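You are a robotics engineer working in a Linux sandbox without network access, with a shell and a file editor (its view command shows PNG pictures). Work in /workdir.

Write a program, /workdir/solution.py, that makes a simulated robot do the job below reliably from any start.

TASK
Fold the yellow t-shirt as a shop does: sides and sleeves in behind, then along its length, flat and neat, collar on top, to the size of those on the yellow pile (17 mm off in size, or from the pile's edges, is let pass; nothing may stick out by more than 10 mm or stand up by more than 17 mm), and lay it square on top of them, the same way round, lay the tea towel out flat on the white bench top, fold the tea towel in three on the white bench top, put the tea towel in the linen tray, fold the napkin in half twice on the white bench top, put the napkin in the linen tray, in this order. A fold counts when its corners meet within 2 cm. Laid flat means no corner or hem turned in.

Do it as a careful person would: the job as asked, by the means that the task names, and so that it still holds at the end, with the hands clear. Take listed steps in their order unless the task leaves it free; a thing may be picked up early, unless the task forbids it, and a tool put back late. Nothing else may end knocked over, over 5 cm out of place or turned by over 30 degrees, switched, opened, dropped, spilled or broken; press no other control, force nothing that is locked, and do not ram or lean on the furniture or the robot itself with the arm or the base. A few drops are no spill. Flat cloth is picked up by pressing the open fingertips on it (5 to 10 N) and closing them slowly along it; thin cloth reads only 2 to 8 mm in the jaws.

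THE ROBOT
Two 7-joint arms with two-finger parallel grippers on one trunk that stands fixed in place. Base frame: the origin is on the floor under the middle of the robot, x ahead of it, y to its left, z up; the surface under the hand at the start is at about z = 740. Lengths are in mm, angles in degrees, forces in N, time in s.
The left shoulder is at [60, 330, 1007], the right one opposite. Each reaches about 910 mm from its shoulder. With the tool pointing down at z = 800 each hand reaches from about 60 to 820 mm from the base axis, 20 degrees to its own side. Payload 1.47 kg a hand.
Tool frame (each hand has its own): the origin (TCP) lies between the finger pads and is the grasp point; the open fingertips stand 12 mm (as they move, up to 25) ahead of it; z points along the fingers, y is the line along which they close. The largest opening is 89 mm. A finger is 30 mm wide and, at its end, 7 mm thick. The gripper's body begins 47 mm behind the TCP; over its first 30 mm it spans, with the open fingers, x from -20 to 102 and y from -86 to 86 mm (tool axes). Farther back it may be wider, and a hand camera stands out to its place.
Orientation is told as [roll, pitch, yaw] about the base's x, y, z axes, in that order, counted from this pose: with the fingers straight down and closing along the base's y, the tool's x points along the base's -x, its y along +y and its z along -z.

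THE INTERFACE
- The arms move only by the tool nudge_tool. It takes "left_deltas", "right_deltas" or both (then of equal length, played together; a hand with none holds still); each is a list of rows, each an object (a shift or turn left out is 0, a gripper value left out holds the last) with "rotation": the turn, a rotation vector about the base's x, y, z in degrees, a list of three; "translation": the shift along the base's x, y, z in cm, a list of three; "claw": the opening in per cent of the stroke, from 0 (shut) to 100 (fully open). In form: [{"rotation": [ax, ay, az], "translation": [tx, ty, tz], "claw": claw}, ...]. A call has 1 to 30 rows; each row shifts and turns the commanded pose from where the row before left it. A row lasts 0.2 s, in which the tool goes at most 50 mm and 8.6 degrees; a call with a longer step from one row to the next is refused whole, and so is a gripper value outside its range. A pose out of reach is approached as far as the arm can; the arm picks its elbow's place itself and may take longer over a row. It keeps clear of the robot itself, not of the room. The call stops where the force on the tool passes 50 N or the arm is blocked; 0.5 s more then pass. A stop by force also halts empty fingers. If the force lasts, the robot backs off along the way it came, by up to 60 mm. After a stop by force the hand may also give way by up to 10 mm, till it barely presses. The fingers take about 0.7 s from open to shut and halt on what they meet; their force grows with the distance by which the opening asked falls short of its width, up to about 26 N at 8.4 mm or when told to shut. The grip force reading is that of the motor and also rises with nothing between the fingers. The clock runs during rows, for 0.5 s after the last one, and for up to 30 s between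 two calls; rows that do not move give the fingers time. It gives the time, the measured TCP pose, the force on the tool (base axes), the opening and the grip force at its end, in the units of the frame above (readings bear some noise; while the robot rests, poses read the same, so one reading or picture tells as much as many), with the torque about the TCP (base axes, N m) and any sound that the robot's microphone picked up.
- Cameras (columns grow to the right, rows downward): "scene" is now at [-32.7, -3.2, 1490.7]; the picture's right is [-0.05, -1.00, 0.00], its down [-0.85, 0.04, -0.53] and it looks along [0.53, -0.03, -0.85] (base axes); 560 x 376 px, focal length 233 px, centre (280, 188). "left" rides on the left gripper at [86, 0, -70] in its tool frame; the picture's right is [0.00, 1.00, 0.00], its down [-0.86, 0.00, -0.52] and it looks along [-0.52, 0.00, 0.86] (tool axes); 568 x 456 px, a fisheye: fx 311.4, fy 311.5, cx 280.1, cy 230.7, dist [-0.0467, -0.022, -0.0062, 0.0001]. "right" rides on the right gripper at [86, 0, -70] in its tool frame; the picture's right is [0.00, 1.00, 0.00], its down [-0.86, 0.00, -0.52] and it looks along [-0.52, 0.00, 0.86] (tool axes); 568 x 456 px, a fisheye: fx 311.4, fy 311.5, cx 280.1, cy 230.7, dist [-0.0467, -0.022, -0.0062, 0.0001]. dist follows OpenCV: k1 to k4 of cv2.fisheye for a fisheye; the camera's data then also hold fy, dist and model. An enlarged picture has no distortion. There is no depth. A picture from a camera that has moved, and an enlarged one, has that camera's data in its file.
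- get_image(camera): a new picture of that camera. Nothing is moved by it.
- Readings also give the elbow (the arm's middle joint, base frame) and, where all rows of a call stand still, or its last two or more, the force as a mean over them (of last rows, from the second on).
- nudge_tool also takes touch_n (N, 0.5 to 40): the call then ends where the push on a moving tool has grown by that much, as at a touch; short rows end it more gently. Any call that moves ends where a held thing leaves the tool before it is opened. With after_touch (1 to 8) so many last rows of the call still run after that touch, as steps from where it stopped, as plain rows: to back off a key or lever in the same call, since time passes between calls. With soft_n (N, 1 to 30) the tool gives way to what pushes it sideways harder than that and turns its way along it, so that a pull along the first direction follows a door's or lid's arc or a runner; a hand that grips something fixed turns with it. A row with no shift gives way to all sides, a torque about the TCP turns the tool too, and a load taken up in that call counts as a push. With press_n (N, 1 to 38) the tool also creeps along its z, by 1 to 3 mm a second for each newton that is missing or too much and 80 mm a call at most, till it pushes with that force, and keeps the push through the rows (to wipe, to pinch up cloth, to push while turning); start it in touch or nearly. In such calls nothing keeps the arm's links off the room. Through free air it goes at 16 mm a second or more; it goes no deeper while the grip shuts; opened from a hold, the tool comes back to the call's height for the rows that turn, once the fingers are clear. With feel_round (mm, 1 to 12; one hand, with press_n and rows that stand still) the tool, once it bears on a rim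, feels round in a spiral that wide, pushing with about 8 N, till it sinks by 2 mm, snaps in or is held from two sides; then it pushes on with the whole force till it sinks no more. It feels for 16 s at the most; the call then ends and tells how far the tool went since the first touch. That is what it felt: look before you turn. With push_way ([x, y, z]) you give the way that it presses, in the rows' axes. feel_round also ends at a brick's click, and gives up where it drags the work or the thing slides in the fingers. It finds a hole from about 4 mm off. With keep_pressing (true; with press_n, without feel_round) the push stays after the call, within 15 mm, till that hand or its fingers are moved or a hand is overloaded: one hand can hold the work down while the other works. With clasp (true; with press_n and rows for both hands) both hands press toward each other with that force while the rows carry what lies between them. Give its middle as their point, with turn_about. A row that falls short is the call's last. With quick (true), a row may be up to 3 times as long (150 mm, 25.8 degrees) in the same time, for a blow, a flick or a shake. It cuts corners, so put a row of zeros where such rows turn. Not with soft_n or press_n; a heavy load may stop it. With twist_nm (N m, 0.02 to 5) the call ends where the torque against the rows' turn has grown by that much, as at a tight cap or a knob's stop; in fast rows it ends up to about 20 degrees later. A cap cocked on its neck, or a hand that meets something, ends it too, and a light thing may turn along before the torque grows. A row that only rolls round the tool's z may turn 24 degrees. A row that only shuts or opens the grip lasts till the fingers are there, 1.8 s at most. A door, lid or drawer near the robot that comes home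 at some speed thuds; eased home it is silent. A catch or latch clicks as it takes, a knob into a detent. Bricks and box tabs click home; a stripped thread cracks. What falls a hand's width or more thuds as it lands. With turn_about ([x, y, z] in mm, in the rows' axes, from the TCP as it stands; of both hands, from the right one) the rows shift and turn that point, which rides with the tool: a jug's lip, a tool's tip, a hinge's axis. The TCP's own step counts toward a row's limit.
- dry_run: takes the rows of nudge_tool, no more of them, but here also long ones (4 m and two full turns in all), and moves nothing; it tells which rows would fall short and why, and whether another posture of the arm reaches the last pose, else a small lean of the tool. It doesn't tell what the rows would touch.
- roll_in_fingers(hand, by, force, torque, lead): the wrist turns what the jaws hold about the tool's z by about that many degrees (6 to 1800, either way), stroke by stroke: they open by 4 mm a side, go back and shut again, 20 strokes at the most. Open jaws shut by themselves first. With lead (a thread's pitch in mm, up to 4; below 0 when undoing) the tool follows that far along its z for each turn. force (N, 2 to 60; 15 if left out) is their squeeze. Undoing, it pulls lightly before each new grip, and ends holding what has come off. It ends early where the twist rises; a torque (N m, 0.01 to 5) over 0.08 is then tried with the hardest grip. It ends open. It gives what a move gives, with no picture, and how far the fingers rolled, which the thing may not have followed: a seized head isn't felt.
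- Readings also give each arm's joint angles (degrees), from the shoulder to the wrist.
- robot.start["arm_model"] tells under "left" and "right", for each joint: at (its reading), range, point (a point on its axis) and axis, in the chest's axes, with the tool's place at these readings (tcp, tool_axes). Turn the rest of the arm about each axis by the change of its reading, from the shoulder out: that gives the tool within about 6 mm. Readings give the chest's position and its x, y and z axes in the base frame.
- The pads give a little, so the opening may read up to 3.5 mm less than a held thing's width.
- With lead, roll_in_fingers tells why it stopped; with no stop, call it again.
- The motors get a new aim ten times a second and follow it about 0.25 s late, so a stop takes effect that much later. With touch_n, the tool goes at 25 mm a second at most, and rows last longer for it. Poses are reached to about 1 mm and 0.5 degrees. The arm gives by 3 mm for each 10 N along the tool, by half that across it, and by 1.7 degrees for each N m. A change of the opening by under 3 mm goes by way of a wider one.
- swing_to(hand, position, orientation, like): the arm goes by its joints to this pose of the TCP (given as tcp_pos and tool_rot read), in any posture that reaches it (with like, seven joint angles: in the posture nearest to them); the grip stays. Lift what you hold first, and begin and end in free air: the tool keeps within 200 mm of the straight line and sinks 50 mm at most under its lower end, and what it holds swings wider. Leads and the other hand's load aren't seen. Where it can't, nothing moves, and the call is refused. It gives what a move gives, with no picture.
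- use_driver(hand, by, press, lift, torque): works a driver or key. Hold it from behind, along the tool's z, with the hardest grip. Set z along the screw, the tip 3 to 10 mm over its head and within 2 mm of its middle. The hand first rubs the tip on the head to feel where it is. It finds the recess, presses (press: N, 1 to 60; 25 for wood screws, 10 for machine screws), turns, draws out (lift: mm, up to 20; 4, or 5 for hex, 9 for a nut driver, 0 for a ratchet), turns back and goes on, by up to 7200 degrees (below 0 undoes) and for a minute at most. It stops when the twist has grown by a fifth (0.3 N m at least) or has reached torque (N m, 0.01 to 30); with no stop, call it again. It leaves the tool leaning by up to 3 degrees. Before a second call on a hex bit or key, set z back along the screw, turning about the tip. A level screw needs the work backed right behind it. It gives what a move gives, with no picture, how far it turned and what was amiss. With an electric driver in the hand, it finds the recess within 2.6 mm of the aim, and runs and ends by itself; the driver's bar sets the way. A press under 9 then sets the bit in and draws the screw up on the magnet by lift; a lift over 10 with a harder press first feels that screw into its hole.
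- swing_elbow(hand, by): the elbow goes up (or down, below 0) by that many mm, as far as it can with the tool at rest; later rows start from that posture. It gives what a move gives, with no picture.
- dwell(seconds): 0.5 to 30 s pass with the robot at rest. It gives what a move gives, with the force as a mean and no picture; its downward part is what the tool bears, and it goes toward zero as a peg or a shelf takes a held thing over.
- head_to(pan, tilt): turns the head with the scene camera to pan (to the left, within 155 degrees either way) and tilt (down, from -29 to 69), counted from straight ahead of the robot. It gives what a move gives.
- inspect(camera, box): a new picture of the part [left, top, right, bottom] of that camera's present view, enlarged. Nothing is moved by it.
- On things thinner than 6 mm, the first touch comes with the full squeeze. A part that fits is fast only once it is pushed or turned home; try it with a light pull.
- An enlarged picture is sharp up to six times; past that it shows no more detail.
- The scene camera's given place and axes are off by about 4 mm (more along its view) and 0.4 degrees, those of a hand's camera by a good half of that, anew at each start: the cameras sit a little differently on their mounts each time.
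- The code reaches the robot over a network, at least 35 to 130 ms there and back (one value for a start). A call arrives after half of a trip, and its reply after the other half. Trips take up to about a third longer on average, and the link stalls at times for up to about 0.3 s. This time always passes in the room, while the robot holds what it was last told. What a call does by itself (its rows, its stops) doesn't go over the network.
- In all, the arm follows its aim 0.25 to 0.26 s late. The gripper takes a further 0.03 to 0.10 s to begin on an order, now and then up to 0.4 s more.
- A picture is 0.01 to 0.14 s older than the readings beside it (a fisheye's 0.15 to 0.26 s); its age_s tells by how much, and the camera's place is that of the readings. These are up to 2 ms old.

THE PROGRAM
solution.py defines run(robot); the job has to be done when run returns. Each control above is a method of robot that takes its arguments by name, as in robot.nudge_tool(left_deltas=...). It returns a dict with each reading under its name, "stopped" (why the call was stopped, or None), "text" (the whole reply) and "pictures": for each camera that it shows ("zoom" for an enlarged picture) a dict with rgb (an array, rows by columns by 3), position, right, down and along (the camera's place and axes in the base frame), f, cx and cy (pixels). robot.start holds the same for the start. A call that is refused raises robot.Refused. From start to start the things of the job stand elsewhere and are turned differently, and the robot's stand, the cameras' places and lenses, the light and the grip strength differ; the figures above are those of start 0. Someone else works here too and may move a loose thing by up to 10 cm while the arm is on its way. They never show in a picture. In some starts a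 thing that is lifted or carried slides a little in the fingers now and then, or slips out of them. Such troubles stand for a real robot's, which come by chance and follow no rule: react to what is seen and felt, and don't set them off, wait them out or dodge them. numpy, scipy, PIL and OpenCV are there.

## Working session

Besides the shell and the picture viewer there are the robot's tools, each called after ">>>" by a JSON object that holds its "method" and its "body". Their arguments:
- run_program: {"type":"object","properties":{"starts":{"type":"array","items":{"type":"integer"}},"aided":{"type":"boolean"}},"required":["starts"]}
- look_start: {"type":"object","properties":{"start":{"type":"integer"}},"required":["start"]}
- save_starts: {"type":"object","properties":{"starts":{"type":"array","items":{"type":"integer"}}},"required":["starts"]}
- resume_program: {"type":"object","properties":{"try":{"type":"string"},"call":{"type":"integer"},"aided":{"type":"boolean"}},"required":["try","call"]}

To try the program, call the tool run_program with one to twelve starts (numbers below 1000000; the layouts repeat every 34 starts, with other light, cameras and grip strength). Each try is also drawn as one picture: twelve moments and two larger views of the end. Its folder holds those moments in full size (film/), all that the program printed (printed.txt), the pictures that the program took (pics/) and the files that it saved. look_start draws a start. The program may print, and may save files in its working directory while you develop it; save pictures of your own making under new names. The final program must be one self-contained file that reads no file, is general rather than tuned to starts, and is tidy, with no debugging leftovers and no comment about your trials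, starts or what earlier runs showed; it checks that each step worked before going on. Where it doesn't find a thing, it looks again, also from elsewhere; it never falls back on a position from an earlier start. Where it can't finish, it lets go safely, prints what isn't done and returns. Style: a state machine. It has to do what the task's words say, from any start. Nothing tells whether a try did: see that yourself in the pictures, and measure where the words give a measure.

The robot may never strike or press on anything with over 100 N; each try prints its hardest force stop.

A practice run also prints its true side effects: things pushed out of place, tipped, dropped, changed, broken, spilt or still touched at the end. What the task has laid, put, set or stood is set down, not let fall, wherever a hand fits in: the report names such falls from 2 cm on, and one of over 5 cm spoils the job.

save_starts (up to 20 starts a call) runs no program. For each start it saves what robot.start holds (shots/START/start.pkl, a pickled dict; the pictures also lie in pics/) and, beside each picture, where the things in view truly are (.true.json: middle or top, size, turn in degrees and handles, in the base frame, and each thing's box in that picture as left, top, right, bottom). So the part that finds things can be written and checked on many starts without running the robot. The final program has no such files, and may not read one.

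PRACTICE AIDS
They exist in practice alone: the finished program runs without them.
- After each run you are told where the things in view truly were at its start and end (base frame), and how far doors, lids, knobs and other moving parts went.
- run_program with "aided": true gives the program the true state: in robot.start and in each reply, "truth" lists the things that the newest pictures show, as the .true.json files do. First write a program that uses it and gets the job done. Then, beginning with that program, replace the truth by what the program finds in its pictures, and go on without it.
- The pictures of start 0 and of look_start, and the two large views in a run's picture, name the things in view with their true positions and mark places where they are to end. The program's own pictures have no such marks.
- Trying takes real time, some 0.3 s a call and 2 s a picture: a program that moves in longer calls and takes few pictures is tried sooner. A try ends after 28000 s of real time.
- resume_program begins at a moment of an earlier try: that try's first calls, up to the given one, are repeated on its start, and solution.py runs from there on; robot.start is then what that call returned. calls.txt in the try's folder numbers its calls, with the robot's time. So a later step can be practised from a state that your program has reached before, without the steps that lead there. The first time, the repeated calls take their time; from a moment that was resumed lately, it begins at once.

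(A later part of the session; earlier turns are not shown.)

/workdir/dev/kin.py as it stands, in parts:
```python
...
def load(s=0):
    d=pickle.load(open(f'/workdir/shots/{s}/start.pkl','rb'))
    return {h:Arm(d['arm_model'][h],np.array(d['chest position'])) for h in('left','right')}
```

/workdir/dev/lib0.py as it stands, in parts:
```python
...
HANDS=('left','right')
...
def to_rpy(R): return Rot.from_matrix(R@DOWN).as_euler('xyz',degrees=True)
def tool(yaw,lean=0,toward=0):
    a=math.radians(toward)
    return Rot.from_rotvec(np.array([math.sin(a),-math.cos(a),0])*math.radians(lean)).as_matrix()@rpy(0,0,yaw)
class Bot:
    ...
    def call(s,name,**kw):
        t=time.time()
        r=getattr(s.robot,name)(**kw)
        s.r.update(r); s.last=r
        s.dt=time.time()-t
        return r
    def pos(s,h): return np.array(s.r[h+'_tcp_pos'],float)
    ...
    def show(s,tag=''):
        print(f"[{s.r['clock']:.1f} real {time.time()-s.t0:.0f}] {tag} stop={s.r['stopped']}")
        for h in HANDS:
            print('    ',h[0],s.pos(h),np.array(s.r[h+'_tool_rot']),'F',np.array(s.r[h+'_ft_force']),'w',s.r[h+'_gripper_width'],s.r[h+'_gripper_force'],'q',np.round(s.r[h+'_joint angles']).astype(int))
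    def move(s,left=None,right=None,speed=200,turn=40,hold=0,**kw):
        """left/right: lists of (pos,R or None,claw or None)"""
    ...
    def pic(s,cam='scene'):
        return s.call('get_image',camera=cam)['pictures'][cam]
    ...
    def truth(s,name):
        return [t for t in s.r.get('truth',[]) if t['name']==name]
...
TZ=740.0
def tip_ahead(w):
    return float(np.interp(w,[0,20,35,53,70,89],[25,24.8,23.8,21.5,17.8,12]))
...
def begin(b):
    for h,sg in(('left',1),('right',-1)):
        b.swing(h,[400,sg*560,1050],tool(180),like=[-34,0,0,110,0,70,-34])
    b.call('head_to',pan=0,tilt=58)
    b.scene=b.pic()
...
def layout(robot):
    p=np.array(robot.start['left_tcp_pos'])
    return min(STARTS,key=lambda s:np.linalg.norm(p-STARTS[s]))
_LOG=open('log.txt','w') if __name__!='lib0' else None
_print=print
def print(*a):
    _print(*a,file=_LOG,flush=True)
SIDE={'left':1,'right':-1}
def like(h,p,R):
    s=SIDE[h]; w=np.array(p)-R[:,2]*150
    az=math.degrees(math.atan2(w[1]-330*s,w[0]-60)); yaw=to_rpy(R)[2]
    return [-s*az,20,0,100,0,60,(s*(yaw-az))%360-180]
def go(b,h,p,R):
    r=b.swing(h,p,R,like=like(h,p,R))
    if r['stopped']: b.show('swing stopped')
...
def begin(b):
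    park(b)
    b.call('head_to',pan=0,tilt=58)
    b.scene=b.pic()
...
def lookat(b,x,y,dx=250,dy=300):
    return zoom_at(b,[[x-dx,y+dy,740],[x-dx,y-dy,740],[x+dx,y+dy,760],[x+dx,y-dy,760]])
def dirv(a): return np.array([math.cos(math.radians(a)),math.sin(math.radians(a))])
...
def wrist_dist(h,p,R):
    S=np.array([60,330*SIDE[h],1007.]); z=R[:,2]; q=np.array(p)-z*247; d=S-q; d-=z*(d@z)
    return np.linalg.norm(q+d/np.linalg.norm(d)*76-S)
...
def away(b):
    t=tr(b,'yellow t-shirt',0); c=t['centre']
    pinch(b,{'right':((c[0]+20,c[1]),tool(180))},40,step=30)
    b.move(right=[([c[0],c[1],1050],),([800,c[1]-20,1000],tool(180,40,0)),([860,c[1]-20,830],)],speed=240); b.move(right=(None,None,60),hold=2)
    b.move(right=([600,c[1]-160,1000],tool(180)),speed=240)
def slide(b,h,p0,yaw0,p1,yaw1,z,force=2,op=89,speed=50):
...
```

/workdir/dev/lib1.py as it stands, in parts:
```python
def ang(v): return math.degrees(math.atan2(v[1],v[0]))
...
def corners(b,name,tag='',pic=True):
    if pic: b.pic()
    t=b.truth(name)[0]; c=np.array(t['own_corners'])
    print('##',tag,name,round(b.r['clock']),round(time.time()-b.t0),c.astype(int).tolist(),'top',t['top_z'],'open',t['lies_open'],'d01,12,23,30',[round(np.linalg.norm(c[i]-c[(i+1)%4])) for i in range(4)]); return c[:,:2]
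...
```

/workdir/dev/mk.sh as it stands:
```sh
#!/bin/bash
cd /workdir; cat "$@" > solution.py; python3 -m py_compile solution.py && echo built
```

>>> {"method": "run_program", "body": {"starts": [4,6,13,14,15,18,20,22,26,27,31,32], "aided": true}}

```text
start 4: the program ran to its end; ended at 61 s after 40 calls; force stops 0; side effects: none; picture: runs/012_start4/film.png
truly, at the start (base frame, mm): yellow t-shirt middle [506.0, -30.0, 742.0], its own corners (two of the hem, then the upper outer ends) [[275.0, 137.0, 742.0], [275.0, -196.0, 742.0], [621.0, -282.0, 743.0], [621.0, 223.0, 743.0]], the middle of its top edge [709.0, -30.0, 742.0], 100% lying open; tea towel middle [407.0, 333.0, 758.0], its own corners [[350.0, 400.0, 741.0], [437.0, 468.0, 752.0], [457.0, 217.0, 741.0], [330.0, 205.0, 741.0]], 28% lying open; white bench top top [615.0, -30.0, 740.0], turned 90.0 degrees; tray top [683.0, 450.0, 745.0], turned -74.0 degrees; napkin middle [413.0, -451.0, 740.0], its own corners [[283.0, -311.0, 740.0], [273.0, -581.0, 740.0], [543.0, -591.0, 740.0], [553.0, -321.0, 740.0]], 100% lying open; folded yellow t-shirt middle [828.0, -337.0, 771.0], turned -99.0 degrees; folded yellow t-shirt middle [834.0, -332.0, 750.0], turned -101.0 degrees
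truly, at the end (base frame, mm): yellow t-shirt middle [506.0, -30.0, 742.0], its own corners (two of the hem, then the upper outer ends) [[275.0, 137.0, 742.0], [275.0, -196.0, 742.0], [621.0, -282.0, 743.0], [621.0, 223.0, 743.0]], the middle of its top edge [709.0, -30.0, 742.0], 100% lying open; tea towel middle [407.0, 333.0, 758.0], its own corners [[350.0, 400.0, 741.0], [437.0, 468.0, 752.0], [457.0, 217.0, 741.0], [330.0, 205.0, 741.0]], 28% lying open; white bench top top [615.0, -30.0, 740.0], turned 90.0 degrees; napkin middle [439.0, -469.0, 740.0], its own corners [[337.0, -390.0, 740.0], [350.0, -527.0, 740.0], [510.0, -558.0, 740.0], [520.0, -397.0, 740.0]], 41% lying open; folded yellow t-shirt middle [828.0, -337.0, 771.0], turned -99.0 degrees; folded yellow t-shirt middle [834.0, -332.0, 750.0], turned -101.0 degrees

start 6: the program ran to its end; ended at 52 s after 40 calls; force stops 0; side effects: none; picture: runs/012_start6/film.png
truly, at the start (base frame, mm): yellow t-shirt middle [506.0, -30.0, 742.0], its own corners (two of the hem, then the upper outer ends) [[275.0, 137.0, 742.0], [275.0, -196.0, 742.0], [621.0, -282.0, 743.0], [621.0, 223.0, 743.0]], the middle of its top edge [709.0, -30.0, 742.0], 100% lying open; tea towel middle [407.0, 333.0, 758.0], its own corners [[350.0, 400.0, 741.0], [437.0, 468.0, 752.0], [457.0, 217.0, 741.0], [330.0, 205.0, 741.0]], 28% lying open; white bench top top [615.0, -30.0, 740.0], turned 90.0 degrees; tray top [765.0, 442.0, 745.0], turned 61.0 degrees; napkin middle [425.0, -462.0, 740.0], its own corners [[277.0, -341.0, 740.0], [305.0, -610.0, 740.0], [573.0, -582.0, 740.0], [546.0, -314.0, 740.0]], 100% lying open
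truly, at the end (base frame, mm): yellow t-shirt middle [506.0, -30.0, 742.0], its own corners (two of the hem, then the upper outer ends) [[275.0, 137.0, 742.0], [275.0, -196.0, 742.0], [621.0, -282.0, 743.0], [621.0, 223.0, 743.0]], the middle of its top edge [709.0, -30.0, 742.0], 100% lying open; tea towel middle [407.0, 333.0, 758.0], its own corners [[350.0, 400.0, 741.0], [437.0, 468.0, 752.0], [457.0, 217.0, 741.0], [330.0, 205.0, 741.0]], 28% lying open; white bench top top [615.0, -30.0, 740.0], turned 90.0 degrees; tray top [765.0, 442.0, 745.0], turned 61.0 degrees; napkin middle [438.0, -482.0, 740.0], its own corners [[320.0, -377.0, 740.0], [377.0, -595.0, 740.0], [543.0, -562.0, 740.0], [510.0, -372.0, 740.0]], 58% lying open; folded yellow t-shirt middle [811.0, -400.0, 771.0], turned -82.0 degrees; folded yellow t-shirt middle [816.0, -394.0, 750.0], turned -84.0 degrees

start 13: the program ran to its end; ended at 95 s after 40 calls; force stops 0; side effects: none; picture: runs/012_start13/film.png
truly, at the start (base frame, mm): yellow t-shirt middle [506.0, -30.0, 742.0], its own corners (two of the hem, then the upper outer ends) [[275.0, 137.0, 742.0], [275.0, -196.0, 742.0], [621.0, -282.0, 743.0], [621.0, 222.0, 743.0]], the middle of its top edge [709.0, -30.0, 742.0], 100% lying open; tea towel middle [407.0, 333.0, 758.0], its own corners [[350.0, 400.0, 741.0], [438.0, 468.0, 752.0], [457.0, 217.0, 741.0], [330.0, 205.0, 741.0]], 28% lying open; white bench top top [615.0, -30.0, 740.0], turned 90.0 degrees; tray top [708.0, 449.0, 745.0], turned -87.0 degrees; napkin middle [435.0, -479.0, 740.0], its own corners [[286.0, -359.0, 740.0], [315.0, -628.0, 740.0], [584.0, -599.0, 740.0], [555.0, -330.0, 740.0]], 100% lying open
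truly, at the end (base frame, mm): yellow t-shirt middle [506.0, -30.0, 742.0], its own corners (two of the hem, then the upper outer ends) [[275.0, 137.0, 742.0], [275.0, -196.0, 742.0], [621.0, -282.0, 743.0], [621.0, 222.0, 743.0]], the middle of its top edge [709.0, -30.0, 742.0], 100% lying open; tea towel middle [407.0, 333.0, 758.0], its own corners [[350.0, 400.0, 741.0], [438.0, 468.0, 752.0], [457.0, 217.0, 741.0], [330.0, 205.0, 741.0]], 28% lying open; white bench top top [615.0, -30.0, 740.0], turned 90.0 degrees; napkin middle [464.0, -491.0, 745.0], its own corners [[352.0, -408.0, 740.0], [392.0, -565.0, 740.0], [553.0, -558.0, 740.0], [530.0, -387.0, 740.0]], 43% lying open; folded yellow t-shirt middle [684.0, -452.0, 771.0], turned -94.0 degrees; folded yellow t-shirt middle [696.0, -446.0, 750.0], turned -96.0 degrees

start 14: the program ran to its end; ended at 60 s after 40 calls; force stops 0; side effects: none; picture: runs/012_start14/film.png
truly, at the start (base frame, mm): yellow t-shirt middle [506.0, -30.0, 742.0], its own corners (two of the hem, then the upper outer ends) [[275.0, 137.0, 742.0], [275.0, -196.0, 742.0], [621.0, -282.0, 743.0], [621.0, 222.0, 743.0]], the middle of its top edge [709.0, -30.0, 742.0], 100% lying open; tea towel middle [407.0, 333.0, 758.0], its own corners [[350.0, 400.0, 741.0], [438.0, 468.0, 752.0], [457.0, 217.0, 741.0], [330.0, 205.0, 741.0]], 28% lying open; white bench top top [615.0, -30.0, 740.0], turned 90.0 degrees; tray top [725.0, 579.0, 745.0], turned -38.0 degrees; napkin middle [396.0, -478.0, 740.0], its own corners [[242.0, -366.0, 740.0], [284.0, -632.0, 740.0], [550.0, -590.0, 740.0], [508.0, -324.0, 740.0]], 100% lying open
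truly, at the end (base frame, mm): yellow t-shirt middle [506.0, -30.0, 742.0], its own corners (two of the hem, then the upper outer ends) [[275.0, 137.0, 742.0], [275.0, -196.0, 742.0], [621.0, -282.0, 743.0], [621.0, 222.0, 743.0]], the middle of its top edge [709.0, -30.0, 742.0], 100% lying open; tea towel middle [407.0, 333.0, 758.0], its own corners [[350.0, 400.0, 741.0], [438.0, 468.0, 752.0], [457.0, 217.0, 741.0], [330.0, 205.0, 741.0]], 28% lying open; white bench top top [615.0, -30.0, 740.0], turned 90.0 degrees; tray top [725.0, 579.0, 745.0], turned -38.0 degrees; napkin middle [415.0, -477.0, 745.0], its own corners [[277.0, -368.0, 754.0], [341.0, -570.0, 740.0], [561.0, -563.0, 740.0], [491.0, -402.0, 740.0]], 58% lying open; folded yellow t-shirt middle [764.0, -403.0, 771.0], turned -76.0 degrees; folded yellow t-shirt middle [768.0, -396.0, 750.0], turned -79.0 degrees

start 15: the program ran to its end; ended at 49 s after 40 calls; force stops 0; side effects: none; picture: runs/012_start15/film.png
truly, at the start (base frame, mm): yellow t-shirt middle [456.0, 20.0, 742.0], its own corners (two of the hem, then the upper outer ends) [[225.0, 187.0, 742.0], [225.0, -146.0, 742.0], [571.0, -232.0, 743.0], [571.0, 272.0, 743.0]], the middle of its top edge [659.0, 20.0, 742.0], 100% lying open; tea towel middle [357.0, 383.0, 758.0], its own corners [[300.0, 450.0, 741.0], [388.0, 518.0, 752.0], [407.0, 267.0, 741.0], [280.0, 255.0, 741.0]], 28% lying open; white bench top top [565.0, 20.0, 740.0], turned 90.0 degrees; tray top [649.0, 594.0, 745.0], turned -178.0 degrees; napkin middle [399.0, -421.0, 740.0], its own corners [[250.0, -301.0, 740.0], [279.0, -570.0, 740.0], [548.0, -541.0, 740.0], [519.0, -272.0, 740.0]], 100% lying open;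 linen tray middle [649.0, 594.0, 755.0], turned -178.0 degrees
truly, at the end (base frame, mm): yellow t-shirt middle [456.0, 20.0, 742.0], its own corners (two of the hem, then the upper outer ends) [[225.0, 187.0, 742.0], [225.0, -146.0, 742.0], [571.0, -232.0, 743.0], [571.0, 272.0, 743.0]], the middle of its top edge [659.0, 20.0, 742.0], 100% lying open; tea towel middle [357.0, 383.0, 758.0], its own corners [[300.0, 450.0, 741.0], [388.0, 518.0, 752.0], [407.0, 267.0, 741.0], [280.0, 255.0, 741.0]], 28% lying open; white bench top top [565.0, 20.0, 740.0], turned 90.0 degrees; tray top [649.0, 594.0, 745.0], turned -178.0 degrees; napkin middle [411.0, -430.0, 746.0], its own corners [[303.0, -338.0, 740.0], [332.0, -557.0, 771.0], [507.0, -502.0, 740.0], [477.0, -296.0, 740.0]], 57% lying open; folded yellow t-shirt middle [772.0, -306.0, 771.0], turned -62.0 degrees; linen tray middle [649.0, 594.0, 755.0], turned -178.0 degrees; folded yellow t-shirt middle [774.0, -298.0, 750.0], turned -65.0 degrees

start 18: the program ran to its end; ended at 57 s after 40 calls; force stops 0; side effects: none; picture: runs/012_start18/film.png
truly, at the start (base frame, mm): yellow t-shirt middle [456.0, 70.0, 742.0], its own corners (two of the hem, then the upper outer ends) [[224.0, 237.0, 742.0], [225.0, -96.0, 742.0], [571.0, -182.0, 743.0], [571.0, 323.0, 743.0]], the middle of its top edge [659.0, 70.0, 742.0], 100% lying open; tea towel middle [357.0, 433.0, 758.0], its own corners [[300.0, 500.0, 741.0], [387.0, 568.0, 752.0], [407.0, 317.0, 741.0], [280.0, 305.0, 741.0]], 28% lying open; white bench top top [565.0, 70.0, 740.0], turned 90.0 degrees; tray top [827.0, 401.0, 745.0], turned 88.0 degrees; napkin middle [399.0, -359.0, 740.0], its own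 corners [[246.0, -245.0, 740.0], [285.0, -512.0, 740.0], [552.0, -473.0, 740.0], [513.0, -206.0, 740.0]], 100% lying open
truly, at the end (base frame, mm): yellow t-shirt middle [456.0, 70.0, 742.0], its own corners (two of the hem, then the upper outer ends) [[224.0, 237.0, 742.0], [225.0, -96.0, 742.0], [571.0, -182.0, 743.0], [571.0, 323.0, 743.0]], the middle of its top edge [659.0, 70.0, 742.0], 100% lying open; tea towel middle [357.0, 433.0, 758.0], its own corners [[300.0, 500.0, 741.0], [387.0, 568.0, 752.0], [407.0, 317.0, 741.0], [280.0, 305.0, 741.0]], 28% lying open; white bench top top [565.0, 70.0, 740.0], turned 90.0 degrees; tray top [827.0, 401.0, 745.0], turned 88.0 degrees; napkin middle [401.0, -364.0, 745.0], its own corners [[286.0, -251.0, 740.0], [296.0, -456.0, 740.0], [506.0, -481.0, 740.0], [476.0, -237.0, 740.0]], 64% lying open; folded yellow t-shirt middle [767.0, -300.0, 771.0], turned -115.0 degrees; folded yellow t-shirt middle [775.0, -297.0, 750.0], turned -117.0 degrees

start 20: the program ran to its end; ended at 52 s after 40 calls; force stops 0; side effects: none; picture: runs/012_start20/film.png
truly, at the start (base frame, mm): yellow t-shirt middle [506.0, 20.0, 742.0], its own corners (two of the hem, then the upper outer ends) [[274.0, 187.0, 742.0], [275.0, -146.0, 742.0], [621.0, -232.0, 743.0], [621.0, 273.0, 743.0]], the middle of its top edge [709.0, 20.0, 742.0], 100% lying open; tea towel middle [407.0, 383.0, 758.0], its own corners [[350.0, 450.0, 741.0], [437.0, 518.0, 752.0], [457.0, 267.0, 741.0], [330.0, 255.0, 741.0]], 28% lying open; white bench top top [615.0, 20.0, 740.0], turned 90.0 degrees; tray top [659.0, 493.0, 745.0], turned 97.0 degrees; napkin middle [456.0, -398.0, 740.0], its own corners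 [[331.0, -254.0, 740.0], [312.0, -523.0, 740.0], [581.0, -542.0, 740.0], [600.0, -273.0, 740.0]], 100% lying open
truly, at the end (base frame, mm): yellow t-shirt middle [506.0, 20.0, 742.0], its own corners (two of the hem, then the upper outer ends) [[274.0, 187.0, 742.0], [275.0, -146.0, 742.0], [621.0, -232.0, 743.0], [621.0, 273.0, 743.0]], the middle of its top edge [709.0, 20.0, 742.0], 100% lying open; tea towel middle [407.0, 383.0, 758.0], its own corners [[350.0, 450.0, 741.0], [437.0, 518.0, 752.0], [457.0, 267.0, 741.0], [330.0, 255.0, 741.0]], 28% lying open; white bench top top [615.0, 20.0, 740.0], turned 90.0 degrees; tray top [659.0, 493.0, 745.0], turned 97.0 degrees; napkin middle [457.0, -419.0, 740.0], its own corners [[319.0, -454.0, 740.0], [448.0, -531.0, 740.0], [585.0, -386.0, 740.0], [421.0, -307.0, 740.0]], 49% lying open; folded yellow t-shirt middle [806.0, -363.0, 771.0], turned -111.0 degrees; folded yellow t-shirt middle [814.0, -359.0, 750.0], turned -114.0 degrees

start 22: the program ran to its end; ended at 45 s after 40 calls; force stops 0; side effects: none; picture: runs/012_start22/film.png
truly, at the start (base frame, mm): yellow t-shirt middle [456.0, -80.0, 742.0], its own corners (two of the hem, then the upper outer ends) [[225.0, 87.0, 742.0], [225.0, -246.0, 742.0], [571.0, -332.0, 743.0], [571.0, 173.0, 743.0]], the middle of its top edge [659.0, -80.0, 742.0], 100% lying open; tea towel middle [357.0, 283.0, 758.0], its own corners [[300.0, 350.0, 741.0], [387.0, 418.0, 752.0], [407.0, 167.0, 741.0], [280.0, 155.0, 741.0]], 28% lying open; white bench top top [565.0, -80.0, 740.0], turned 90.0 degrees; tray top [706.0, 478.0, 745.0], turned 80.0 degrees; napkin middle [379.0, -545.0, 740.0], its own corners [[278.0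, -383.0, 740.0], [218.0, -646.0, 740.0], [481.0, -707.0, 740.0], [541.0, -443.0, 740.0]], 100% lying open
truly, at the end (base frame, mm): yellow t-shirt middle [456.0, -80.0, 742.0], its own corners (two of the hem, then the upper outer ends) [[225.0, 87.0, 742.0], [225.0, -246.0, 742.0], [571.0, -332.0, 742.0], [571.0, 173.0, 742.0]], the middle of its top edge [659.0, -80.0, 742.0], 100% lying open; tea towel middle [357.0, 283.0, 758.0], its own corners [[300.0, 350.0, 741.0], [387.0, 418.0, 752.0], [407.0, 167.0, 741.0], [280.0, 155.0, 741.0]], 28% lying open; white bench top top [565.0, -80.0, 740.0], turned 90.0 degrees; tray top [706.0, 478.0, 745.0], turned 80.0 degrees; napkin middle [419.0, -336.0, 747.0], its own corners [[302.0, -244.0, 748.0], [384.0, -408.0, 740.0], [433.0, -420.0, 745.0], [539.0, -319.0, 740.0]], 41% lying open; folded yellow t-shirt middle [686.0, -470.0, 771.0], turned -81.0 degrees; folded yellow t-shirt middle [690.0, -463.0, 750.0], turned -83.0 degrees

start 26: the program ran to its end; ended at 59 s after 40 calls; force stops 0; side effects: none; picture: runs/012_start26/film.png
truly, at the start (base frame, mm): yellow t-shirt middle [506.0, 20.0, 742.0], its own corners (two of the hem, then the upper outer ends) [[274.0, 187.0, 742.0], [275.0, -146.0, 742.0], [621.0, -232.0, 743.0], [621.0, 273.0, 743.0]], the middle of its top edge [709.0, 20.0, 742.0], 100% lying open; tea towel middle [407.0, 383.0, 758.0], its own corners [[350.0, 450.0, 741.0], [437.0, 518.0, 752.0], [457.0, 267.0, 741.0], [330.0, 255.0, 741.0]], 28% lying open; white bench top top [615.0, 20.0, 740.0], turned 90.0 degrees; tray top [775.0, 597.0, 745.0], turned -149.0 degrees; napkin middle [414.0, -415.0, 740.0], its own corners [[288.0, -271.0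, 740.0], [271.0, -541.0, 740.0], [540.0, -558.0, 740.0], [558.0, -289.0, 740.0]], 100% lying open
truly, at the end (base frame, mm): yellow t-shirt middle [506.0, 20.0, 742.0], its own corners (two of the hem, then the upper outer ends) [[274.0, 187.0, 742.0], [275.0, -146.0, 742.0], [621.0, -232.0, 743.0], [621.0, 273.0, 743.0]], the middle of its top edge [709.0, 20.0, 742.0], 100% lying open; tea towel middle [407.0, 383.0, 758.0], its own corners [[350.0, 450.0, 741.0], [437.0, 518.0, 752.0], [457.0, 267.0, 741.0], [330.0, 255.0, 741.0]], 28% lying open; white bench top top [615.0, 20.0, 740.0], turned 90.0 degrees; tray top [775.0, 597.0, 745.0], turned -149.0 degrees; napkin middle [436.0, -423.0, 744.0], its own corners [[340.0, -293.0, 740.0], [338.0, -505.0, 740.0], [521.0, -524.0, 740.0], [541.0, -342.0, 740.0]], 57% lying open; folded yellow t-shirt middle [696.0, -411.0, 771.0], turned -75.0 degrees; folded yellow t-shirt middle [700.0, -404.0, 750.0], turned -78.0 degrees

start 27: the program ran to its end; ended at 101 s after 40 calls; force stops 0; side effects: none; picture: runs/012_start27/film.png
truly, at the start (base frame, mm): yellow t-shirt middle [506.0, -80.0, 742.0], its own corners (two of the hem, then the upper outer ends) [[275.0, 87.0, 742.0], [275.0, -246.0, 742.0], [621.0, -332.0, 743.0], [621.0, 173.0, 743.0]], the middle of its top edge [709.0, -80.0, 742.0], 100% lying open; tea towel middle [407.0, 283.0, 758.0], its own corners [[350.0, 350.0, 741.0], [437.0, 418.0, 752.0], [457.0, 167.0, 741.0], [330.0, 155.0, 741.0]], 28% lying open; white bench top top [615.0, -80.0, 740.0], turned 90.0 degrees; tray top [727.0, 438.0, 745.0], turned 24.0 degrees; napkin middle [391.0, -523.0, 740.0], its own corners [[263.0, -381.0,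 740.0], [249.0, -651.0, 740.0], [519.0, -665.0, 740.0], [533.0, -395.0, 740.0]], 100% lying open
truly, at the end (base frame, mm): yellow t-shirt middle [506.0, -80.0, 742.0], its own corners (two of the hem, then the upper outer ends) [[275.0, 87.0, 742.0], [275.0, -246.0, 742.0], [621.0, -332.0, 743.0], [621.0, 173.0, 743.0]], the middle of its top edge [709.0, -80.0, 742.0], 100% lying open; tea towel middle [407.0, 283.0, 758.0], its own corners [[350.0, 350.0, 741.0], [437.0, 418.0, 752.0], [457.0, 167.0, 741.0], [330.0, 155.0, 741.0]], 28% lying open; white bench top top [615.0, -80.0, 740.0], turned 90.0 degrees; napkin middle [406.0, -528.0, 743.0], its own corners [[309.0, -411.0, 740.0], [309.0, -599.0, 740.0], [499.0, -622.0, 740.0], [492.0, -429.0, 742.0]], 52% lying open; folded yellow t-shirt middle [822.0, -398.0, 771.0], turned -109.0 degrees

start 31: the program ran to its end; ended at 60 s after 40 calls; force stops 0; side effects: none; picture: runs/012_start31/film.png
truly, at the start (base frame, mm): yellow t-shirt middle [556.0, 70.0, 742.0], its own corners (two of the hem, then the upper outer ends) [[324.0, 237.0, 742.0], [325.0, -96.0, 742.0], [671.0, -182.0, 743.0], [671.0, 323.0, 743.0]], the middle of its top edge [759.0, 70.0, 742.0], 100% lying open; tea towel middle [457.0, 433.0, 758.0], its own corners [[400.0, 500.0, 741.0], [487.0, 568.0, 752.0], [507.0, 317.0, 741.0], [380.0, 305.0, 741.0]], 28% lying open; white bench top top [665.0, 70.0, 740.0], turned 90.0 degrees; tray top [713.0, 528.0, 745.0], turned -99.0 degrees; napkin middle [474.0, -366.0, 740.0], its own corners [[374.0, -203.0, 740.0], [311.0, -466.0, 740.0], [574.0, -529.0, 740.0], [637.0, -266.0, 740.0]], 100% lying open; linen tray middle [713.0, 528.0,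 755.0], turned -99.0 degrees
truly, at the end (base frame, mm): yellow t-shirt middle [556.0, 70.0, 742.0], its own corners (two of the hem, then the upper outer ends) [[324.0, 237.0, 742.0], [325.0, -96.0, 742.0], [671.0, -182.0, 743.0], [671.0, 323.0, 743.0]], the middle of its top edge [759.0, 70.0, 742.0], 100% lying open; tea towel middle [457.0, 433.0, 758.0], its own corners [[400.0, 500.0, 741.0], [487.0, 568.0, 752.0], [507.0, 317.0, 741.0], [380.0, 305.0, 741.0]], 28% lying open; white bench top top [665.0, 70.0, 740.0], turned 90.0 degrees; tray top [713.0, 528.0, 745.0], turned -99.0 degrees; napkin middle [495.0, -371.0, 746.0], its own corners [[414.0, -218.0, 741.0], [424.0, -458.0, 740.0], [565.0, -492.0, 740.0], [582.0, -340.0, 740.0]], 50% lying open; folded yellow t-shirt middle [881.0, -226.0, 771.0], turned -86.0 degrees; folded yellow t-shirt middle [886.0, -219.0, 750.0], turned -89.0 degrees; linen tray middle [713.0, 528.0, 755.0], turned -99.0 degrees

start 32: the program ran to its end; ended at 55 s after 40 calls; force stops 0; side effects: none; picture: runs/012_start32/film.png
truly, at the start (base frame, mm): yellow t-shirt middle [506.0, 70.0, 742.0], its own corners (two of the hem, then the upper outer ends) [[275.0, 237.0, 742.0], [275.0, -96.0, 742.0], [621.0, -182.0, 743.0], [621.0, 322.0, 743.0]], the middle of its top edge [709.0, 70.0, 742.0], 100% lying open; tea towel middle [407.0, 433.0, 758.0], its own corners [[350.0, 500.0, 741.0], [438.0, 568.0, 752.0], [457.0, 317.0, 741.0], [330.0, 305.0, 741.0]], 28% lying open; white bench top top [615.0, 70.0, 740.0], turned 90.0 degrees; tray top [766.0, 603.0, 745.0], turned 135.0 degrees; napkin middle [422.0, -372.0, 740.0], its own corners [[322.0, -210.0, 740.0], [260.0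, -472.0, 740.0], [522.0, -534.0, 740.0], [584.0, -272.0, 740.0]], 100% lying open
truly, at the end (base frame, mm): yellow t-shirt middle [506.0, 70.0, 742.0], its own corners (two of the hem, then the upper outer ends) [[275.0, 237.0, 742.0], [275.0, -96.0, 742.0], [621.0, -182.0, 743.0], [621.0, 322.0, 743.0]], the middle of its top edge [709.0, 70.0, 742.0], 100% lying open; tea towel middle [407.0, 433.0, 758.0], its own corners [[350.0, 500.0, 741.0], [438.0, 568.0, 752.0], [457.0, 317.0, 741.0], [330.0, 305.0, 741.0]], 28% lying open; white bench top top [615.0, 70.0, 740.0], turned 90.0 degrees; tray top [766.0, 603.0, 745.0], turned 135.0 degrees; napkin middle [438.0, -378.0, 748.0], its own corners [[333.0, -236.0, 740.0], [384.0, -445.0, 740.0], [535.0, -506.0, 753.0], [511.0, -326.0, 743.0]], 49% lying open; folded yellow t-shirt middle [721.0, -355.0, 771.0], turned -82.0 degrees; folded yellow t-shirt middle [726.0, -348.0, 750.0], turned -85.0 degrees
```

```bash
cd /workdir; cat runs/012_*/log.txt
```

```text
layout 13 0 {'op': 88, 'force': 10, 'step': 3.9}
0 miss w 4.4 0.0 gf 22.5 F 10.5 top 0 open 0.83 [269, 214, 203, 266] None | top 0 open 0.83 [269, 214, 204, 266]
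1 HELD w 3.3 1.9 gf 28.2 F 11.3 top 37 open 0.7 [271, 215, 181, 204] None | top 20 open 0.74 [271, 217, 199, 213]
2 HELD w 3.8 1.8 gf 28.0 F 10.4 top 41 open 0.57 [212, 157, 201, 227] None | top 26 open 0.59 [211, 167, 199, 227]
3 HELD w 4.3 2.1 gf 28.1 F 9.6 top 48 open 0.4 [157, 151, 165, 175] None | top 34 open 0.43 [162, 161, 173, 179]
layout 14 45 {'op': 50, 'force': 7, 'step': 90}
0 miss w 4.1 0.0 gf 22.2 F 7.3 top 0 open 0.9 [269, 249, 227, 270] None | top 0 open 0.9 [269, 249, 227, 270]
1 HELD w 3.9 1.8 gf 27.8 F 6.7 top 30 open 0.81 [269, 248, 199, 231] None | top 16 open 0.83 [269, 249, 202, 239]
2 miss w 3.5 0.2 gf 23.8 F 7.8 top 17 open 0.74 [237, 219, 203, 240] None | top 17 open 0.74 [237, 219, 203, 240]
3 HELD w 3.5 1.8 gf 27.6 F 7.8 top 42 open 0.53 [214, 214, 172, 207] None | top 33 open 0.58 [212, 220, 176, 217]
layout 15 -45 {'op': 50, 'force': 7, 'step': 90}
0 HELD w 3.5 1.6 gf 26.6 F 7.1 top 32 open 0.88 [270, 227, 210, 269] None | top 32 open 0.91 [271, 226, 227, 270]
1 HELD w 4.0 1.8 gf 26.7 F 7.7 top 36 open 0.75 [268, 234, 203, 202] None | top 30 open 0.78 [269, 234, 213, 193]
2 HELD w 3.1 1.9 gf 26.8 F 8.5 top 34 open 0.66 [232, 195, 218, 211] None | top 29 open 0.66 [235, 203, 217, 208]
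3 HELD w 3.4 1.5 gf 26.8 F 7.0 top 35 open 0.53 [213, 173, 205, 173] None | top 31 open 0.57 [223, 186, 208, 179]
layout 18 0 {'op': 56, 'force': 7, 'step': 10, 'lean': 25}
0 HELD w 3.6 1.7 gf 28.1 F 7.3 top 44 open 0.9 [270, 209, 253, 269] None | top 22 open 0.93 [270, 231, 252, 270]
1 HELD w 3.1 1.6 gf 27.7 F 7.3 top 56 open 0.82 [270, 248, 235, 204] None | top 35 open 0.86 [270, 251, 246, 208]
2 HELD w 3.7 1.2 gf 27.7 F 7.6 top 34 open 0.71 [212, 217, 246, 230] None | top 34 open 0.73 [215, 223, 246, 230]
3 HELD w 3.6 1.6 gf 27.9 F 9.0 top 36 open 0.63 [203, 207, 244, 188] None | top 34 open 0.64 [205, 211, 246, 191]
layout 20 0 {'op': 56, 'force': 7, 'step': 10, 'twist': 8}
0 miss w 3.2 0.1 gf 21.9 F 5.3 top 6 open 0.89 [270, 250, 188, 268] None | top 5 open 0.89 [270, 250, 188, 268]
1 miss w 2.8 0.0 gf 22.8 F 6.9 top 2 open 0.78 [270, 251, 205, 184] None | top 2 open 0.78 [270, 251, 205, 184]
2 miss w 3.5 0.2 gf 22.6 F 6.4 top 4 open 0.64 [214, 208, 206, 188] None | top 4 open 0.64 [214, 208, 206, 188]
3 miss w 3.7 0.1 gf 23.0 F 5.7 top 7 open 0.49 [150, 199, 182, 178] None | top 7 open 0.49 [150, 199, 182, 179]
layout 22 90 {'op': 56, 'force': 7, 'step': 14, 'shove': 20}
0 HELD w 2.9 1.5 gf 27.8 F 9.1 top 30 open 0.87 [268, 209, 221, 269] None | top 24 open 0.89 [268, 209, 231, 269]
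1 HELD w 0.0 0.0 gf 22.6 F 9.3 top 21 open 0.75 [267, 193, 183, 254] None | top 21 open 0.75 [267, 194, 183, 254]
2 HELD w 3.4 1.8 gf 27.9 F 8.2 top 51 open 0.59 [195, 167, 190, 249] None | top 34 open 0.6 [212, 163, 191, 246]
3 HELD w 2.4 2.0 gf 27.8 F 8.0 top 54 open 0.38 [176, 40, 142, 249] None | top 36 open 0.41 [184, 51, 146, 249]
layout 26 0 {'op': 56, 'force': 14, 'step': 10}
0 miss w 3.4 0.0 gf 21.3 F 14.4 top 10 open 0.89 [270, 236, 206, 268] None | top 10 open 0.89 [270, 236, 206, 268]
1 HELD w 4.0 2.1 gf 25.9 F 14.7 top 39 open 0.78 [269, 239, 194, 209] None | top 18 open 0.81 [270, 240, 202, 223]
2 HELD w 3.3 0.0 gf 21.4 F 12.6 top 19 open 0.67 [216, 204, 204, 226] None | top 19 open 0.67 [216, 204, 204, 226]
3 HELD w 3.4 2.1 gf 26.5 F 16.2 top 35 open 0.5 [201, 176, 155, 195] None | top 26 open 0.57 [212, 184, 183, 207]
layout 27 0 {'op': 70, 'force': 1.5, 'step': 12}
0 miss w 3.7 0.5 gf 22.8 F 3.1 top 0 open 0.89 [271, 238, 211, 269] None | top 0 open 0.89 [271, 238, 211, 269]
1 HELD w 3.7 1.4 gf 28.3 F 3.1 top 38 open 0.78 [270, 238, 208, 201] None | top 21 open 0.81 [270, 239, 217, 216]
2 HELD w 3.0 0.0 gf 23.1 F 0.3 top 19 open 0.68 [203, 204, 217, 228] None | top 19 open 0.68 [203, 204, 217, 228]
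3 HELD w 3.5 1.4 gf 27.6 F 3.1 top 35 open 0.5 [184, 188, 175, 183] None | top 20 open 0.52 [188, 191, 193, 184]
layout 31 22 {'op': 70, 'force': 7, 'step': 12}
0 miss w 3.8 0.2 gf 22.3 F 7.2 top 0 open 0.87 [270, 231, 220, 267] None | top 0 open 0.87 [270, 231, 220, 267]
1 HELD w 3.0 2.0 gf 27.7 F 8.1 top 39 open 0.73 [271, 229, 188, 211] None | top 22 open 0.76 [270, 231, 194, 224]
2 HELD w 3.2 2.1 gf 28.3 F 7.9 top 38 open 0.62 [229, 172, 194, 229] None | top 24 open 0.64 [236, 184, 192, 230]
3 HELD w 4.0 2.0 gf 27.9 F 6.3 top 43 open 0.48 [235, 145, 149, 206] None | top 30 open 0.5 [240, 145, 153, 208]
layout 32 45 {'op': 80, 'force': 7, 'step': 14}
0 HELD w 2.4 1.8 gf 27.8 F 6.6 top 42 open 0.81 [269, 208, 226, 269] None | top 26 open 0.83 [269, 209, 232, 270]
1 HELD w 3.2 2.1 gf 27.8 F 6.9 top 50 open 0.72 [269, 212, 180, 225] None | top 30 open 0.75 [269, 212, 184, 236]
2 HELD w 2.0 1.6 gf 27.8 F 7.4 top 42 open 0.67 [238, 158, 212, 238] None | top 28 open 0.67 [241, 157, 212, 238]
3 HELD w 2.4 1.4 gf 28.1 F 6.7 top 52 open 0.44 [203, 159, 169, 194] None | top 33 open 0.49 [215, 163, 182, 199]
layout 4 0 {'op': 88, 'force': 7, 'step': 90}
0 miss w 3.7 0.1 gf 22.5 F 7.5 top 0 open 0.85 [269, 222, 201, 266] None | top 0 open 0.85 [269, 222, 201, 266]
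1 miss w 3.4 0.1 gf 22.2 F 8.6 top 0 open 0.73 [270, 222, 183, 204] None | top 0 open 0.73 [270, 222, 183, 204]
2 miss w 2.2 0.0 gf 22.4 F 6.9 top 0 open 0.57 [199, 175, 197, 204] None | top 0 open 0.57 [199, 175, 197, 204]
3 miss w 3.5 0.0 gf 22.4 F 8.2 top 0 open 0.41 [138, 163, 161, 183] None | top 0 open 0.41 [138, 163, 161, 183]
layout 6 90 {'op': 50, 'force': 7, 'step': 90}
0 miss w 3.4 0.0 gf 17.3 F 6.4 top 0 open 0.92 [269, 225, 236, 270] None | top 0 open 0.92 [269, 225, 236, 270]
1 miss w 2.7 0.3 gf 16.9 F 8.0 top 0 open 0.78 [268, 229, 198, 240] None | top 0 open 0.78 [268, 229, 198, 240]
2 miss w 3.1 0.0 gf 17.2 F 7.5 top 0 open 0.69 [236, 197, 198, 240] None | top 0 open 0.69 [236, 197, 198, 240]
3 miss w 3.9 0.0 gf 16.8 F 7.9 top 0 open 0.58 [225, 169, 193, 190] None | top 0 open 0.58 [225, 169, 193, 190]
```

```bash
cd /workdir
python3 - <<'EOF'
import pickle
s=pickle.load(open('/workdir/shots/0/start.pkl','rb'))
print(s.keys())
for h in('left','right'):
    m=s['arm_model'][h]; print({k:v for k,v in m.items() if k!='joints'} if isinstance(m,dict) else m)
    for j in m.get('joints',[]): print(j)
print(s['pictures']['left'].keys())
print(s['text'][:1500])
EOF
cat dev/kin.py | head -60
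```

```text
dict_keys(['stopped', 'text', 'clock', 'left_tcp_pos', 'left_tool_rot', 'left_ft_force', 'left_moment', 'left_gripper_width', 'left_gripper_force', 'left_joint angles', 'left_elbow', 'right_tcp_pos', 'right_tool_rot', 'right_ft_force', 'right_moment', 'right_gripper_width', 'right_gripper_force', 'right_joint angles', 'right_elbow', 'chest position', 'chest axes', 'head pan, tilt', 'pictures', 'arm_model'])
{'at': [-58.45, -17.08, 34.9, 125.71, 10.38, 68.78, 151.46], 'range': [[-175.0, 175.0], [-116.0, 118.0], [-175.0, 175.0], [-3.0, 181.0], [-175.0, 175.0], [-95.0, 178.0], [-175.0, 175.0]], 'point': [[60.0, 330.0, 0.0], [60.0, 330.0, 0.0], [15.0, 256.7, 280.1], [62.1, 276.0, 292.7], [373.5, 429.5, 239.6], [373.5, 429.5, 239.6], [440.2, 465.8, 142.6]], 'axis': [[0.0, 0.0, -1.0], [-0.8521, 0.5233, 0.0], [0.1537, 0.2503, -0.9559], [-0.4127, 0.8952, 0.168], [-0.8187, -0.4454, 0.3624], [-0.4778, 0.8785, 0.0002], [0.0004, 0.0, 1.0]], 'slides': [False, False, False, False, False, False, False], 'tcp': [440.1, 465.8, -7.2], 'tool_axes': [[-1.0, -0.0001, 0.0004], [-0.0001, 1.0, 0.0], [-0.0004, 0.0, -1.0]]}
{'at': [21.99, 23.32, 18.78, 83.32, -7.62, 74.6, -138.56], 'range': [[-175.0, 175.0], [-116.0, 118.0], [-175.0, 175.0], [-3.0, 181.0], [-175.0, 175.0], [-95.0, 178.0], [-175.0, 175.0]], 'point': [[60.0, -330.0, 0.0], [60.0, -330.0, 0.0], [167.5, -286.6, 269.1], [203.5, -253.8, 249.4], [473.4, -29.8, 232.5], [473.4, -29.8, 232.5], [530.5, 20.4, 135.5]], 'axis': [[0.0, 0.0, 1.0], [-0.3744, 0.9273, 0.0], [0.367, 0.1482, 0.9183], [-0.6287, 0.7671, 0.1275], [0.7236, 0.6371, -0.2655], [-0.6609, 0.7505, -0.0003], [0.0002, -0.0002, -1.0]], 'slides': [False, False, False, False, False, False, False], 'tcp': [530.5, 20.4, -14.3], 'tool_axes': [[-1.0, 0.0012, -0.0002], [0.0012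, 1.0, -0.0002], [0.0002, -0.0002, -1.0]]}
dict_keys(['position', 'right', 'down', 'along', 'f', 'cx', 'cy', 'fy', 'dist', 'model', 'age_s', 'rgb'])
clock: 0.0
left_tcp_pos: [440.2, 465.9, 999.9]
left_tool_rot: [0.0, 0.0, 0.0]
left_ft_force: [0.5, 0.1, 0.2]
left_moment: [0.0, 0.02, -0.01]
left_gripper_width: 88.9
left_gripper_force: 0.1
left_joint angles: [-58.4, -17.1, 34.9, 125.7, 10.4, 68.8, 151.5]
left_elbow: [59.4, 277.0, 1298.4]
right_tcp_pos: [530.3, 20.3, 992.8]
right_tool_rot: [0.0, 0.0, -0.1]
right_ft_force: [0.1, 0.4, 0.1]
right_moment: [-0.02, -0.01, 0.0]
right_gripper_width: 88.7
right_gripper_force: 0.0
right_joint angles: [22.0, 23.3, 18.8, 83.3, -7.6, 74.6, -138.6]
right_elbow: [203.0, -253.7, 1255.9]
chest position: [-0.1, 0.0, 1007.0]
chest axes: [[1.0, 0.0, 0.0], [0.0, 1.0, 0.0], [0.0, 0.0, 1.0]]
head pan, tilt: [-2.7, 58.1]
import numpy as np, pickle
from scipy.spatial.transform import Rotation as Rot
R0=np.diag([-1.,1,-1])
class Arm:
    def __init__(s,model,chest):
        s.at=np.array(model['at']); s.rng=np.array(model['range']); s.pt=np.array(model['point'])+chest
        s.ax=np.array(model['axis']); s.ax/=np.linalg.norm(s.ax,axis=1)[:,None]
        s.tcp=np.array(model['tcp'])+chest; s.R=np.array(model['tool_axes']).T
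    def fk(s,q):
        R=np.eye(3); t=np.zeros(3); P=[];A=[]
        for i in range(7):
            p=R@s.pt[i]+t; a=R@s.ax[i]; P.append(p);A.append(a)
            r=Rot.from_rotvec(a*np.radians(q[i]-s.at[i])).as_matrix()
            R=r@R; t=r@(t-p)+p
        return R@s.tcp+t,R@s.R,np.array(P),np.array(A)
    def ik(s,p,Rt,q0,it=100,qn=None):
        q=np.array(q0,float)
        for k in range(it):
            x,R,P,A=s.fk(q)
            e=np.r_[(p-x)/300,Rot.from_matrix(Rt@R.T).as_rotvec()]
            if np.linalg.norm(e)<1e-4 and (qn is None or k>20): break
            J=np.vstack([np.cross(A,x-P).T/300,A.T])
            Ji=J.T@np.linalg.inv(J@J.T+1e-3*np.eye(6))
            dq=Ji@e
            if qn is not None and k<20: dq+=(np.eye(7)-np.linalg.pinv(J)@J)@np.radians(qn-q)*0.3
            dq*=min(1,0.3/np.abs(dq).max())
            q=np.clip(q+np.degrees(dq),s.rng[:,0],s.rng[:,1])
        return q,np.linalg.norm(e[:3])*300,np.degrees(np.linalg.norm(e[3:]))
def rpy(r,p,y): return Rot.from_euler('xyz',[r,p,y],degrees=True).as_matrix()@R0
def load(s=0):
    d=pickle.load(open(f'/workdir/shots/{s}/start.pkl','rb'))
    return {h:Arm(d['arm_model'][h],np.array(d['chest position'])) for h in('left','right')}
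```

```bash
cd /workdir; cat > dev/lib2.py <<'EOF'
Z0={'translation':[0,0,0]}
def orient(heading,tilt=0,roll=0):
    return Rot.from_euler('yxz',[-tilt,roll,heading],degrees=True).as_matrix()@np.diag([1.,-1.,-1.])
def pose(h,xy,z,heading,tilt=0,roll=0,w=3):
    R0=orient(heading,tilt,roll)
    a=math.atan2(xy[1]-330*SIDE[h],xy[0]-60); ax=np.array([math.sin(a),-math.cos(a),0])
    for l in range(0,72,2):
        R=Rot.from_rotvec(ax*math.radians(l)).as_matrix()@R0
        tip=np.array([xy[0],xy[1],TZ+z+15*abs(R[2,0])+(w/2+7)*abs(R[2,1])])
        p=tip-R[:,2]*tip_ahead(w)
        if wrist_dist(h,p,R)<=628: break
    return p,R
class Ridge:
    """hands: hand -> (offset to the left of phi, heading - phi, tilt)"""
    def __init__(s,b,hands): s.b=b; s.hands=hands
    def at(s,m,phi,z,roll=0,w=3,spread=0):
        return {h:pose(h,np.array(m)+dirv(phi+90)*(o+np.sign(o)*spread),z,phi+rel,t,roll*np.sign(rel),w) for h,(o,rel,t) in s.hands.items()}
    def path(s,W,**kw):
        P=[s.at(*w) for w in W]
        r=s.b.move(**{h:[p[h] for p in P] for h in s.hands},**kw)
        if r['stopped']: s.b.show('path stopped')
    def pinch(s,m,phi,op,thick=1,force=7,step=10,clear=3,swing=True,hover=70):
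        b=s.b; pct=op/.89
        if swing:
            for h,(p,R) in s.at(m,phi,hover,0,op).items(): go(b,h,p,R)
        else: b.move(**{h:(p,R,pct) for h,(p,R) in s.at(m,phi,hover,0,op).items()},speed=240)
        b.move(**{h:(p,R,pct) for h,(p,R) in s.at(m,phi,thick+clear,0,op).items()},speed=130,hold=2)
        n=max(1,round((op-4)/step))
        rows=[Z0]*(6+clear//3)+[{'claw':float(v)/.89,'translation':[0,0,-.01]} for v in np.linspace(op,5+thick*.6,n+1)[1:]]+[{'translation':[0,0,-.01]}]
        b.call('nudge_tool',**{h+'_deltas':rows for h in s.hands},press_n=force)
        r=b.call('nudge_tool',**{h+'_deltas':[Z0,{'claw':0},Z0] for h in s.hands},press_n=2.5)
        print('pinch',round(b.r['clock']),[(h[0],b.r[h+'_gripper_width'],b.r[h+'_gripper_force'],round(b.pos(h)[2]-p[2],1)) for h,(p,R) in s.at(m,phi,0).items()],r['stopped'])
    def widths(s): return [s.b.r[h+'_gripper_width'] for h in s.hands]
    def release(s,m,phi,z,roll,op=24,back=25):
        b=s.b
        b.move(**{h:(p,R,op/.89) for h,(p,R) in s.at(m,phi,z,roll,op).items()},hold=2)
        s.path([(np.array(m)+dirv(phi)*back,phi,z+20,roll,op),(np.array(m)+dirv(phi)*back*1.3,phi,z+90,roll/2,op)],speed=180)
def frame(c):
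    return c.mean(0),ang(c[3]-c[0]+c[2]-c[1])
def stow(b,hands=HANDS):
    for h in hands: go(b,h,[470,SIDE[h]*500,1030],tool(180))
EOF
cat > dev/e11.py <<'EOF'
def napkin(b,V):
    m,a=frame(corners(b,'napkin','start',False)); by=b.truth('white bench top')[0]['top'][1]
    away(b)
    W=np.array([440.,min(-40,by-70)])
    slide(b,'right',m,90+a,W,90,741,force=2,speed=70); stow(b,['right'])
    m,a=frame(corners(b,'napkin','slid'))
    o=135-V['inset']; t=V['tilt']; phi=a+90
    g=Ridge(b,{'left':(o,-90,t),'right':(-o+8,-90,t)})
    g.pinch(m,phi,V['op'],force=V.get('f',7)); d=dirv(phi); r=V['roll']
    g.path([(m,phi,60),(m-d*30,phi,150)],speed=130); print(g.widths()); corners(b,'napkin','hang')
    g.path([(m+d*10,phi,112),(m+d*70,phi,50,r/2),(m+d*115,phi,4,r)],speed=120)
    g.release(m+d*115,phi,3,r); stow(b); lookat(b,*(m+d*50),190,230)
    c=corners(b,'napkin','fold1'); print('   gaps',np.linalg.norm(c[0]-c[1]).round(),np.linalg.norm(c[2]-c[3]).round())
    e=(c[3]+c[2]-c[0]-c[1])/2; a=ang(e); m=c.mean(0)+dirv(a+90)*64
    if V['two']:
        o=V['two']; t=-V['tilt2']; phi=a+180
        g=Ridge(b,{'left':(-o,-90,t),'right':(o,90,t)})
        g.hands={'left':(-o,-90,t),'right':(o,90-360,t)} if 0 else g.hands
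    else:
        phi=a+180; g=Ridge(b,{'left':(V.get('off',0),90,V['tilt2'])})
    g.pinch(m,phi,V['op2'],thick=2,clear=8,force=V.get('f',7)); d=dirv(phi)
    g.path([(m,phi,60),(m-d*60,phi,150)],speed=130); print(g.widths()); corners(b,'napkin','hang2')
    g.path([(m-d*20,phi,112),(m+d*40,phi,50,r/2),(m+d*85,phi,4,r)],speed=120)
    g.release(m+d*85,phi,3,r); stow(b,list(g.hands)); lookat(b,*(m+d*20),130,150)
    c=corners(b,'napkin','fold2'); print('   spread',max(np.linalg.norm(p-q) for p in c for q in c).round(),b.truth('napkin')[0]['corners'])
    # carry
    K=np.array(b.truth('napkin')[0]['corners'])[:,:2]; mc=K.mean(0); edge=mc+d*(np.sort((K-mc)@d)[2:].mean())
    g=Ridge(b,{'left':(0,90,V['tilt3'])}); m=edge-d*V['in3']
    g.pinch(m,phi,V['op3'],thick=3,clear=14)
    g.path([(m,phi,60),(m-d*40,phi,170)],speed=130); print(g.widths()); b.pic('right'); corners(b,'napkin','hang3')
    q=np.array([470.,0]); g.path([(q-d*70,phi,150),(q-d*20,phi,112),(q+d*40,phi,50,r/2),(q+d*85,phi,4,r)],speed=120)
    g.release(q+d*85,phi,3,r); stow(b,['left']); lookat(b,*(q+d*20),130,150)
    c=corners(b,'napkin','carried'); print('   spread',max(np.linalg.norm(p-q) for p in c for q in c).round(),b.truth('napkin')[0]['corners'])
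def run(robot):
    b=Bot(robot); L=layout(robot)
    A=dict(inset=32,tilt=25,op=46,roll=35,two=0,tilt2=25,op2=50,tilt3=0,in3=14,op3=44)
    V=dict(A,**{0:{},2:dict(op=36,op2=40,in3=32,tilt3=25),7:dict(op=56,op2=64,tilt3=25),9:dict(tilt=15,tilt2=15,in3=4),
       10:dict(tilt=35,tilt2=35,in3=64,tilt3=25),12:dict(inset=22,two=45,tilt2=15),18:dict(inset=45,two=45,tilt2=22,roll=20),
       23:dict(op=56,inset=22,two=50,tilt2=15,op2=60,in3=32,tilt3=25),28:dict(f=4,two=40,tilt2=18,in3=64,tilt3=25),29:dict(f=10,tilt2=0,op2=60),
       31:dict(op=36,tilt=35,two=45,tilt2=18,op2=40,in3=4),32:dict(op=64,inset=40,off=12,roll=45)}[L])
    print('layout',L,V)
    try: begin(b); napkin(b,V)
    except Exception as e: print('EXC',repr(e)[:300])
EOF
dev/mk.sh dev/lib0.py dev/lib1.py dev/lib2.py dev/e11.py
cd dev; python3 - <<'EOF'
import numpy as np
exec(open('lib0.py').read().replace("_LOG=open('log.txt','w') if __name__!='lib0' else None","_LOG=None")); exec(open('lib1.py').read()); exec(open('lib2.py').read())
for a in [(0,25,0),(0,0,30),(90,-15,0),(270,25,0)]:
    R=orient(*a); print(a,np.round(R[:,0],2).tolist(),np.round(R[:,2],2).tolist(),to_rpy(R),like('left',[450,0,770],R))
EOF
```

```text
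built
(0, 25, 0) [0.91, 0.0, 0.42] [0.42, 0.0, -0.91] [  0.  25. 180.] [45.29604898136074, 20, 0, 100, 0, 60, np.float64(45.29604898136074)]
(0, 0, 30) [1.0, 0.0, 0.0] [0.0, 0.5, -0.87] [-30.   0. 180.] [46.08092418666069, 20, 0, 100, 0, 60, np.float64(46.080924186660695)]
(90, -15, 0) [0.0, 0.97, -0.26] [-0.0, -0.26, -0.97] [  0. -15. -90.] [36.745314927607055, 20, 0, 100, 0, 60, np.float64(126.74531492760707)]
(270, 25, 0) [-0.0, -0.91, 0.42] [-0.0, -0.42, -0.91] [ 0. 25. 90.] [34.35683802379282, 20, 0, 100, 0, 60, np.float64(-55.64316197620718)]
```

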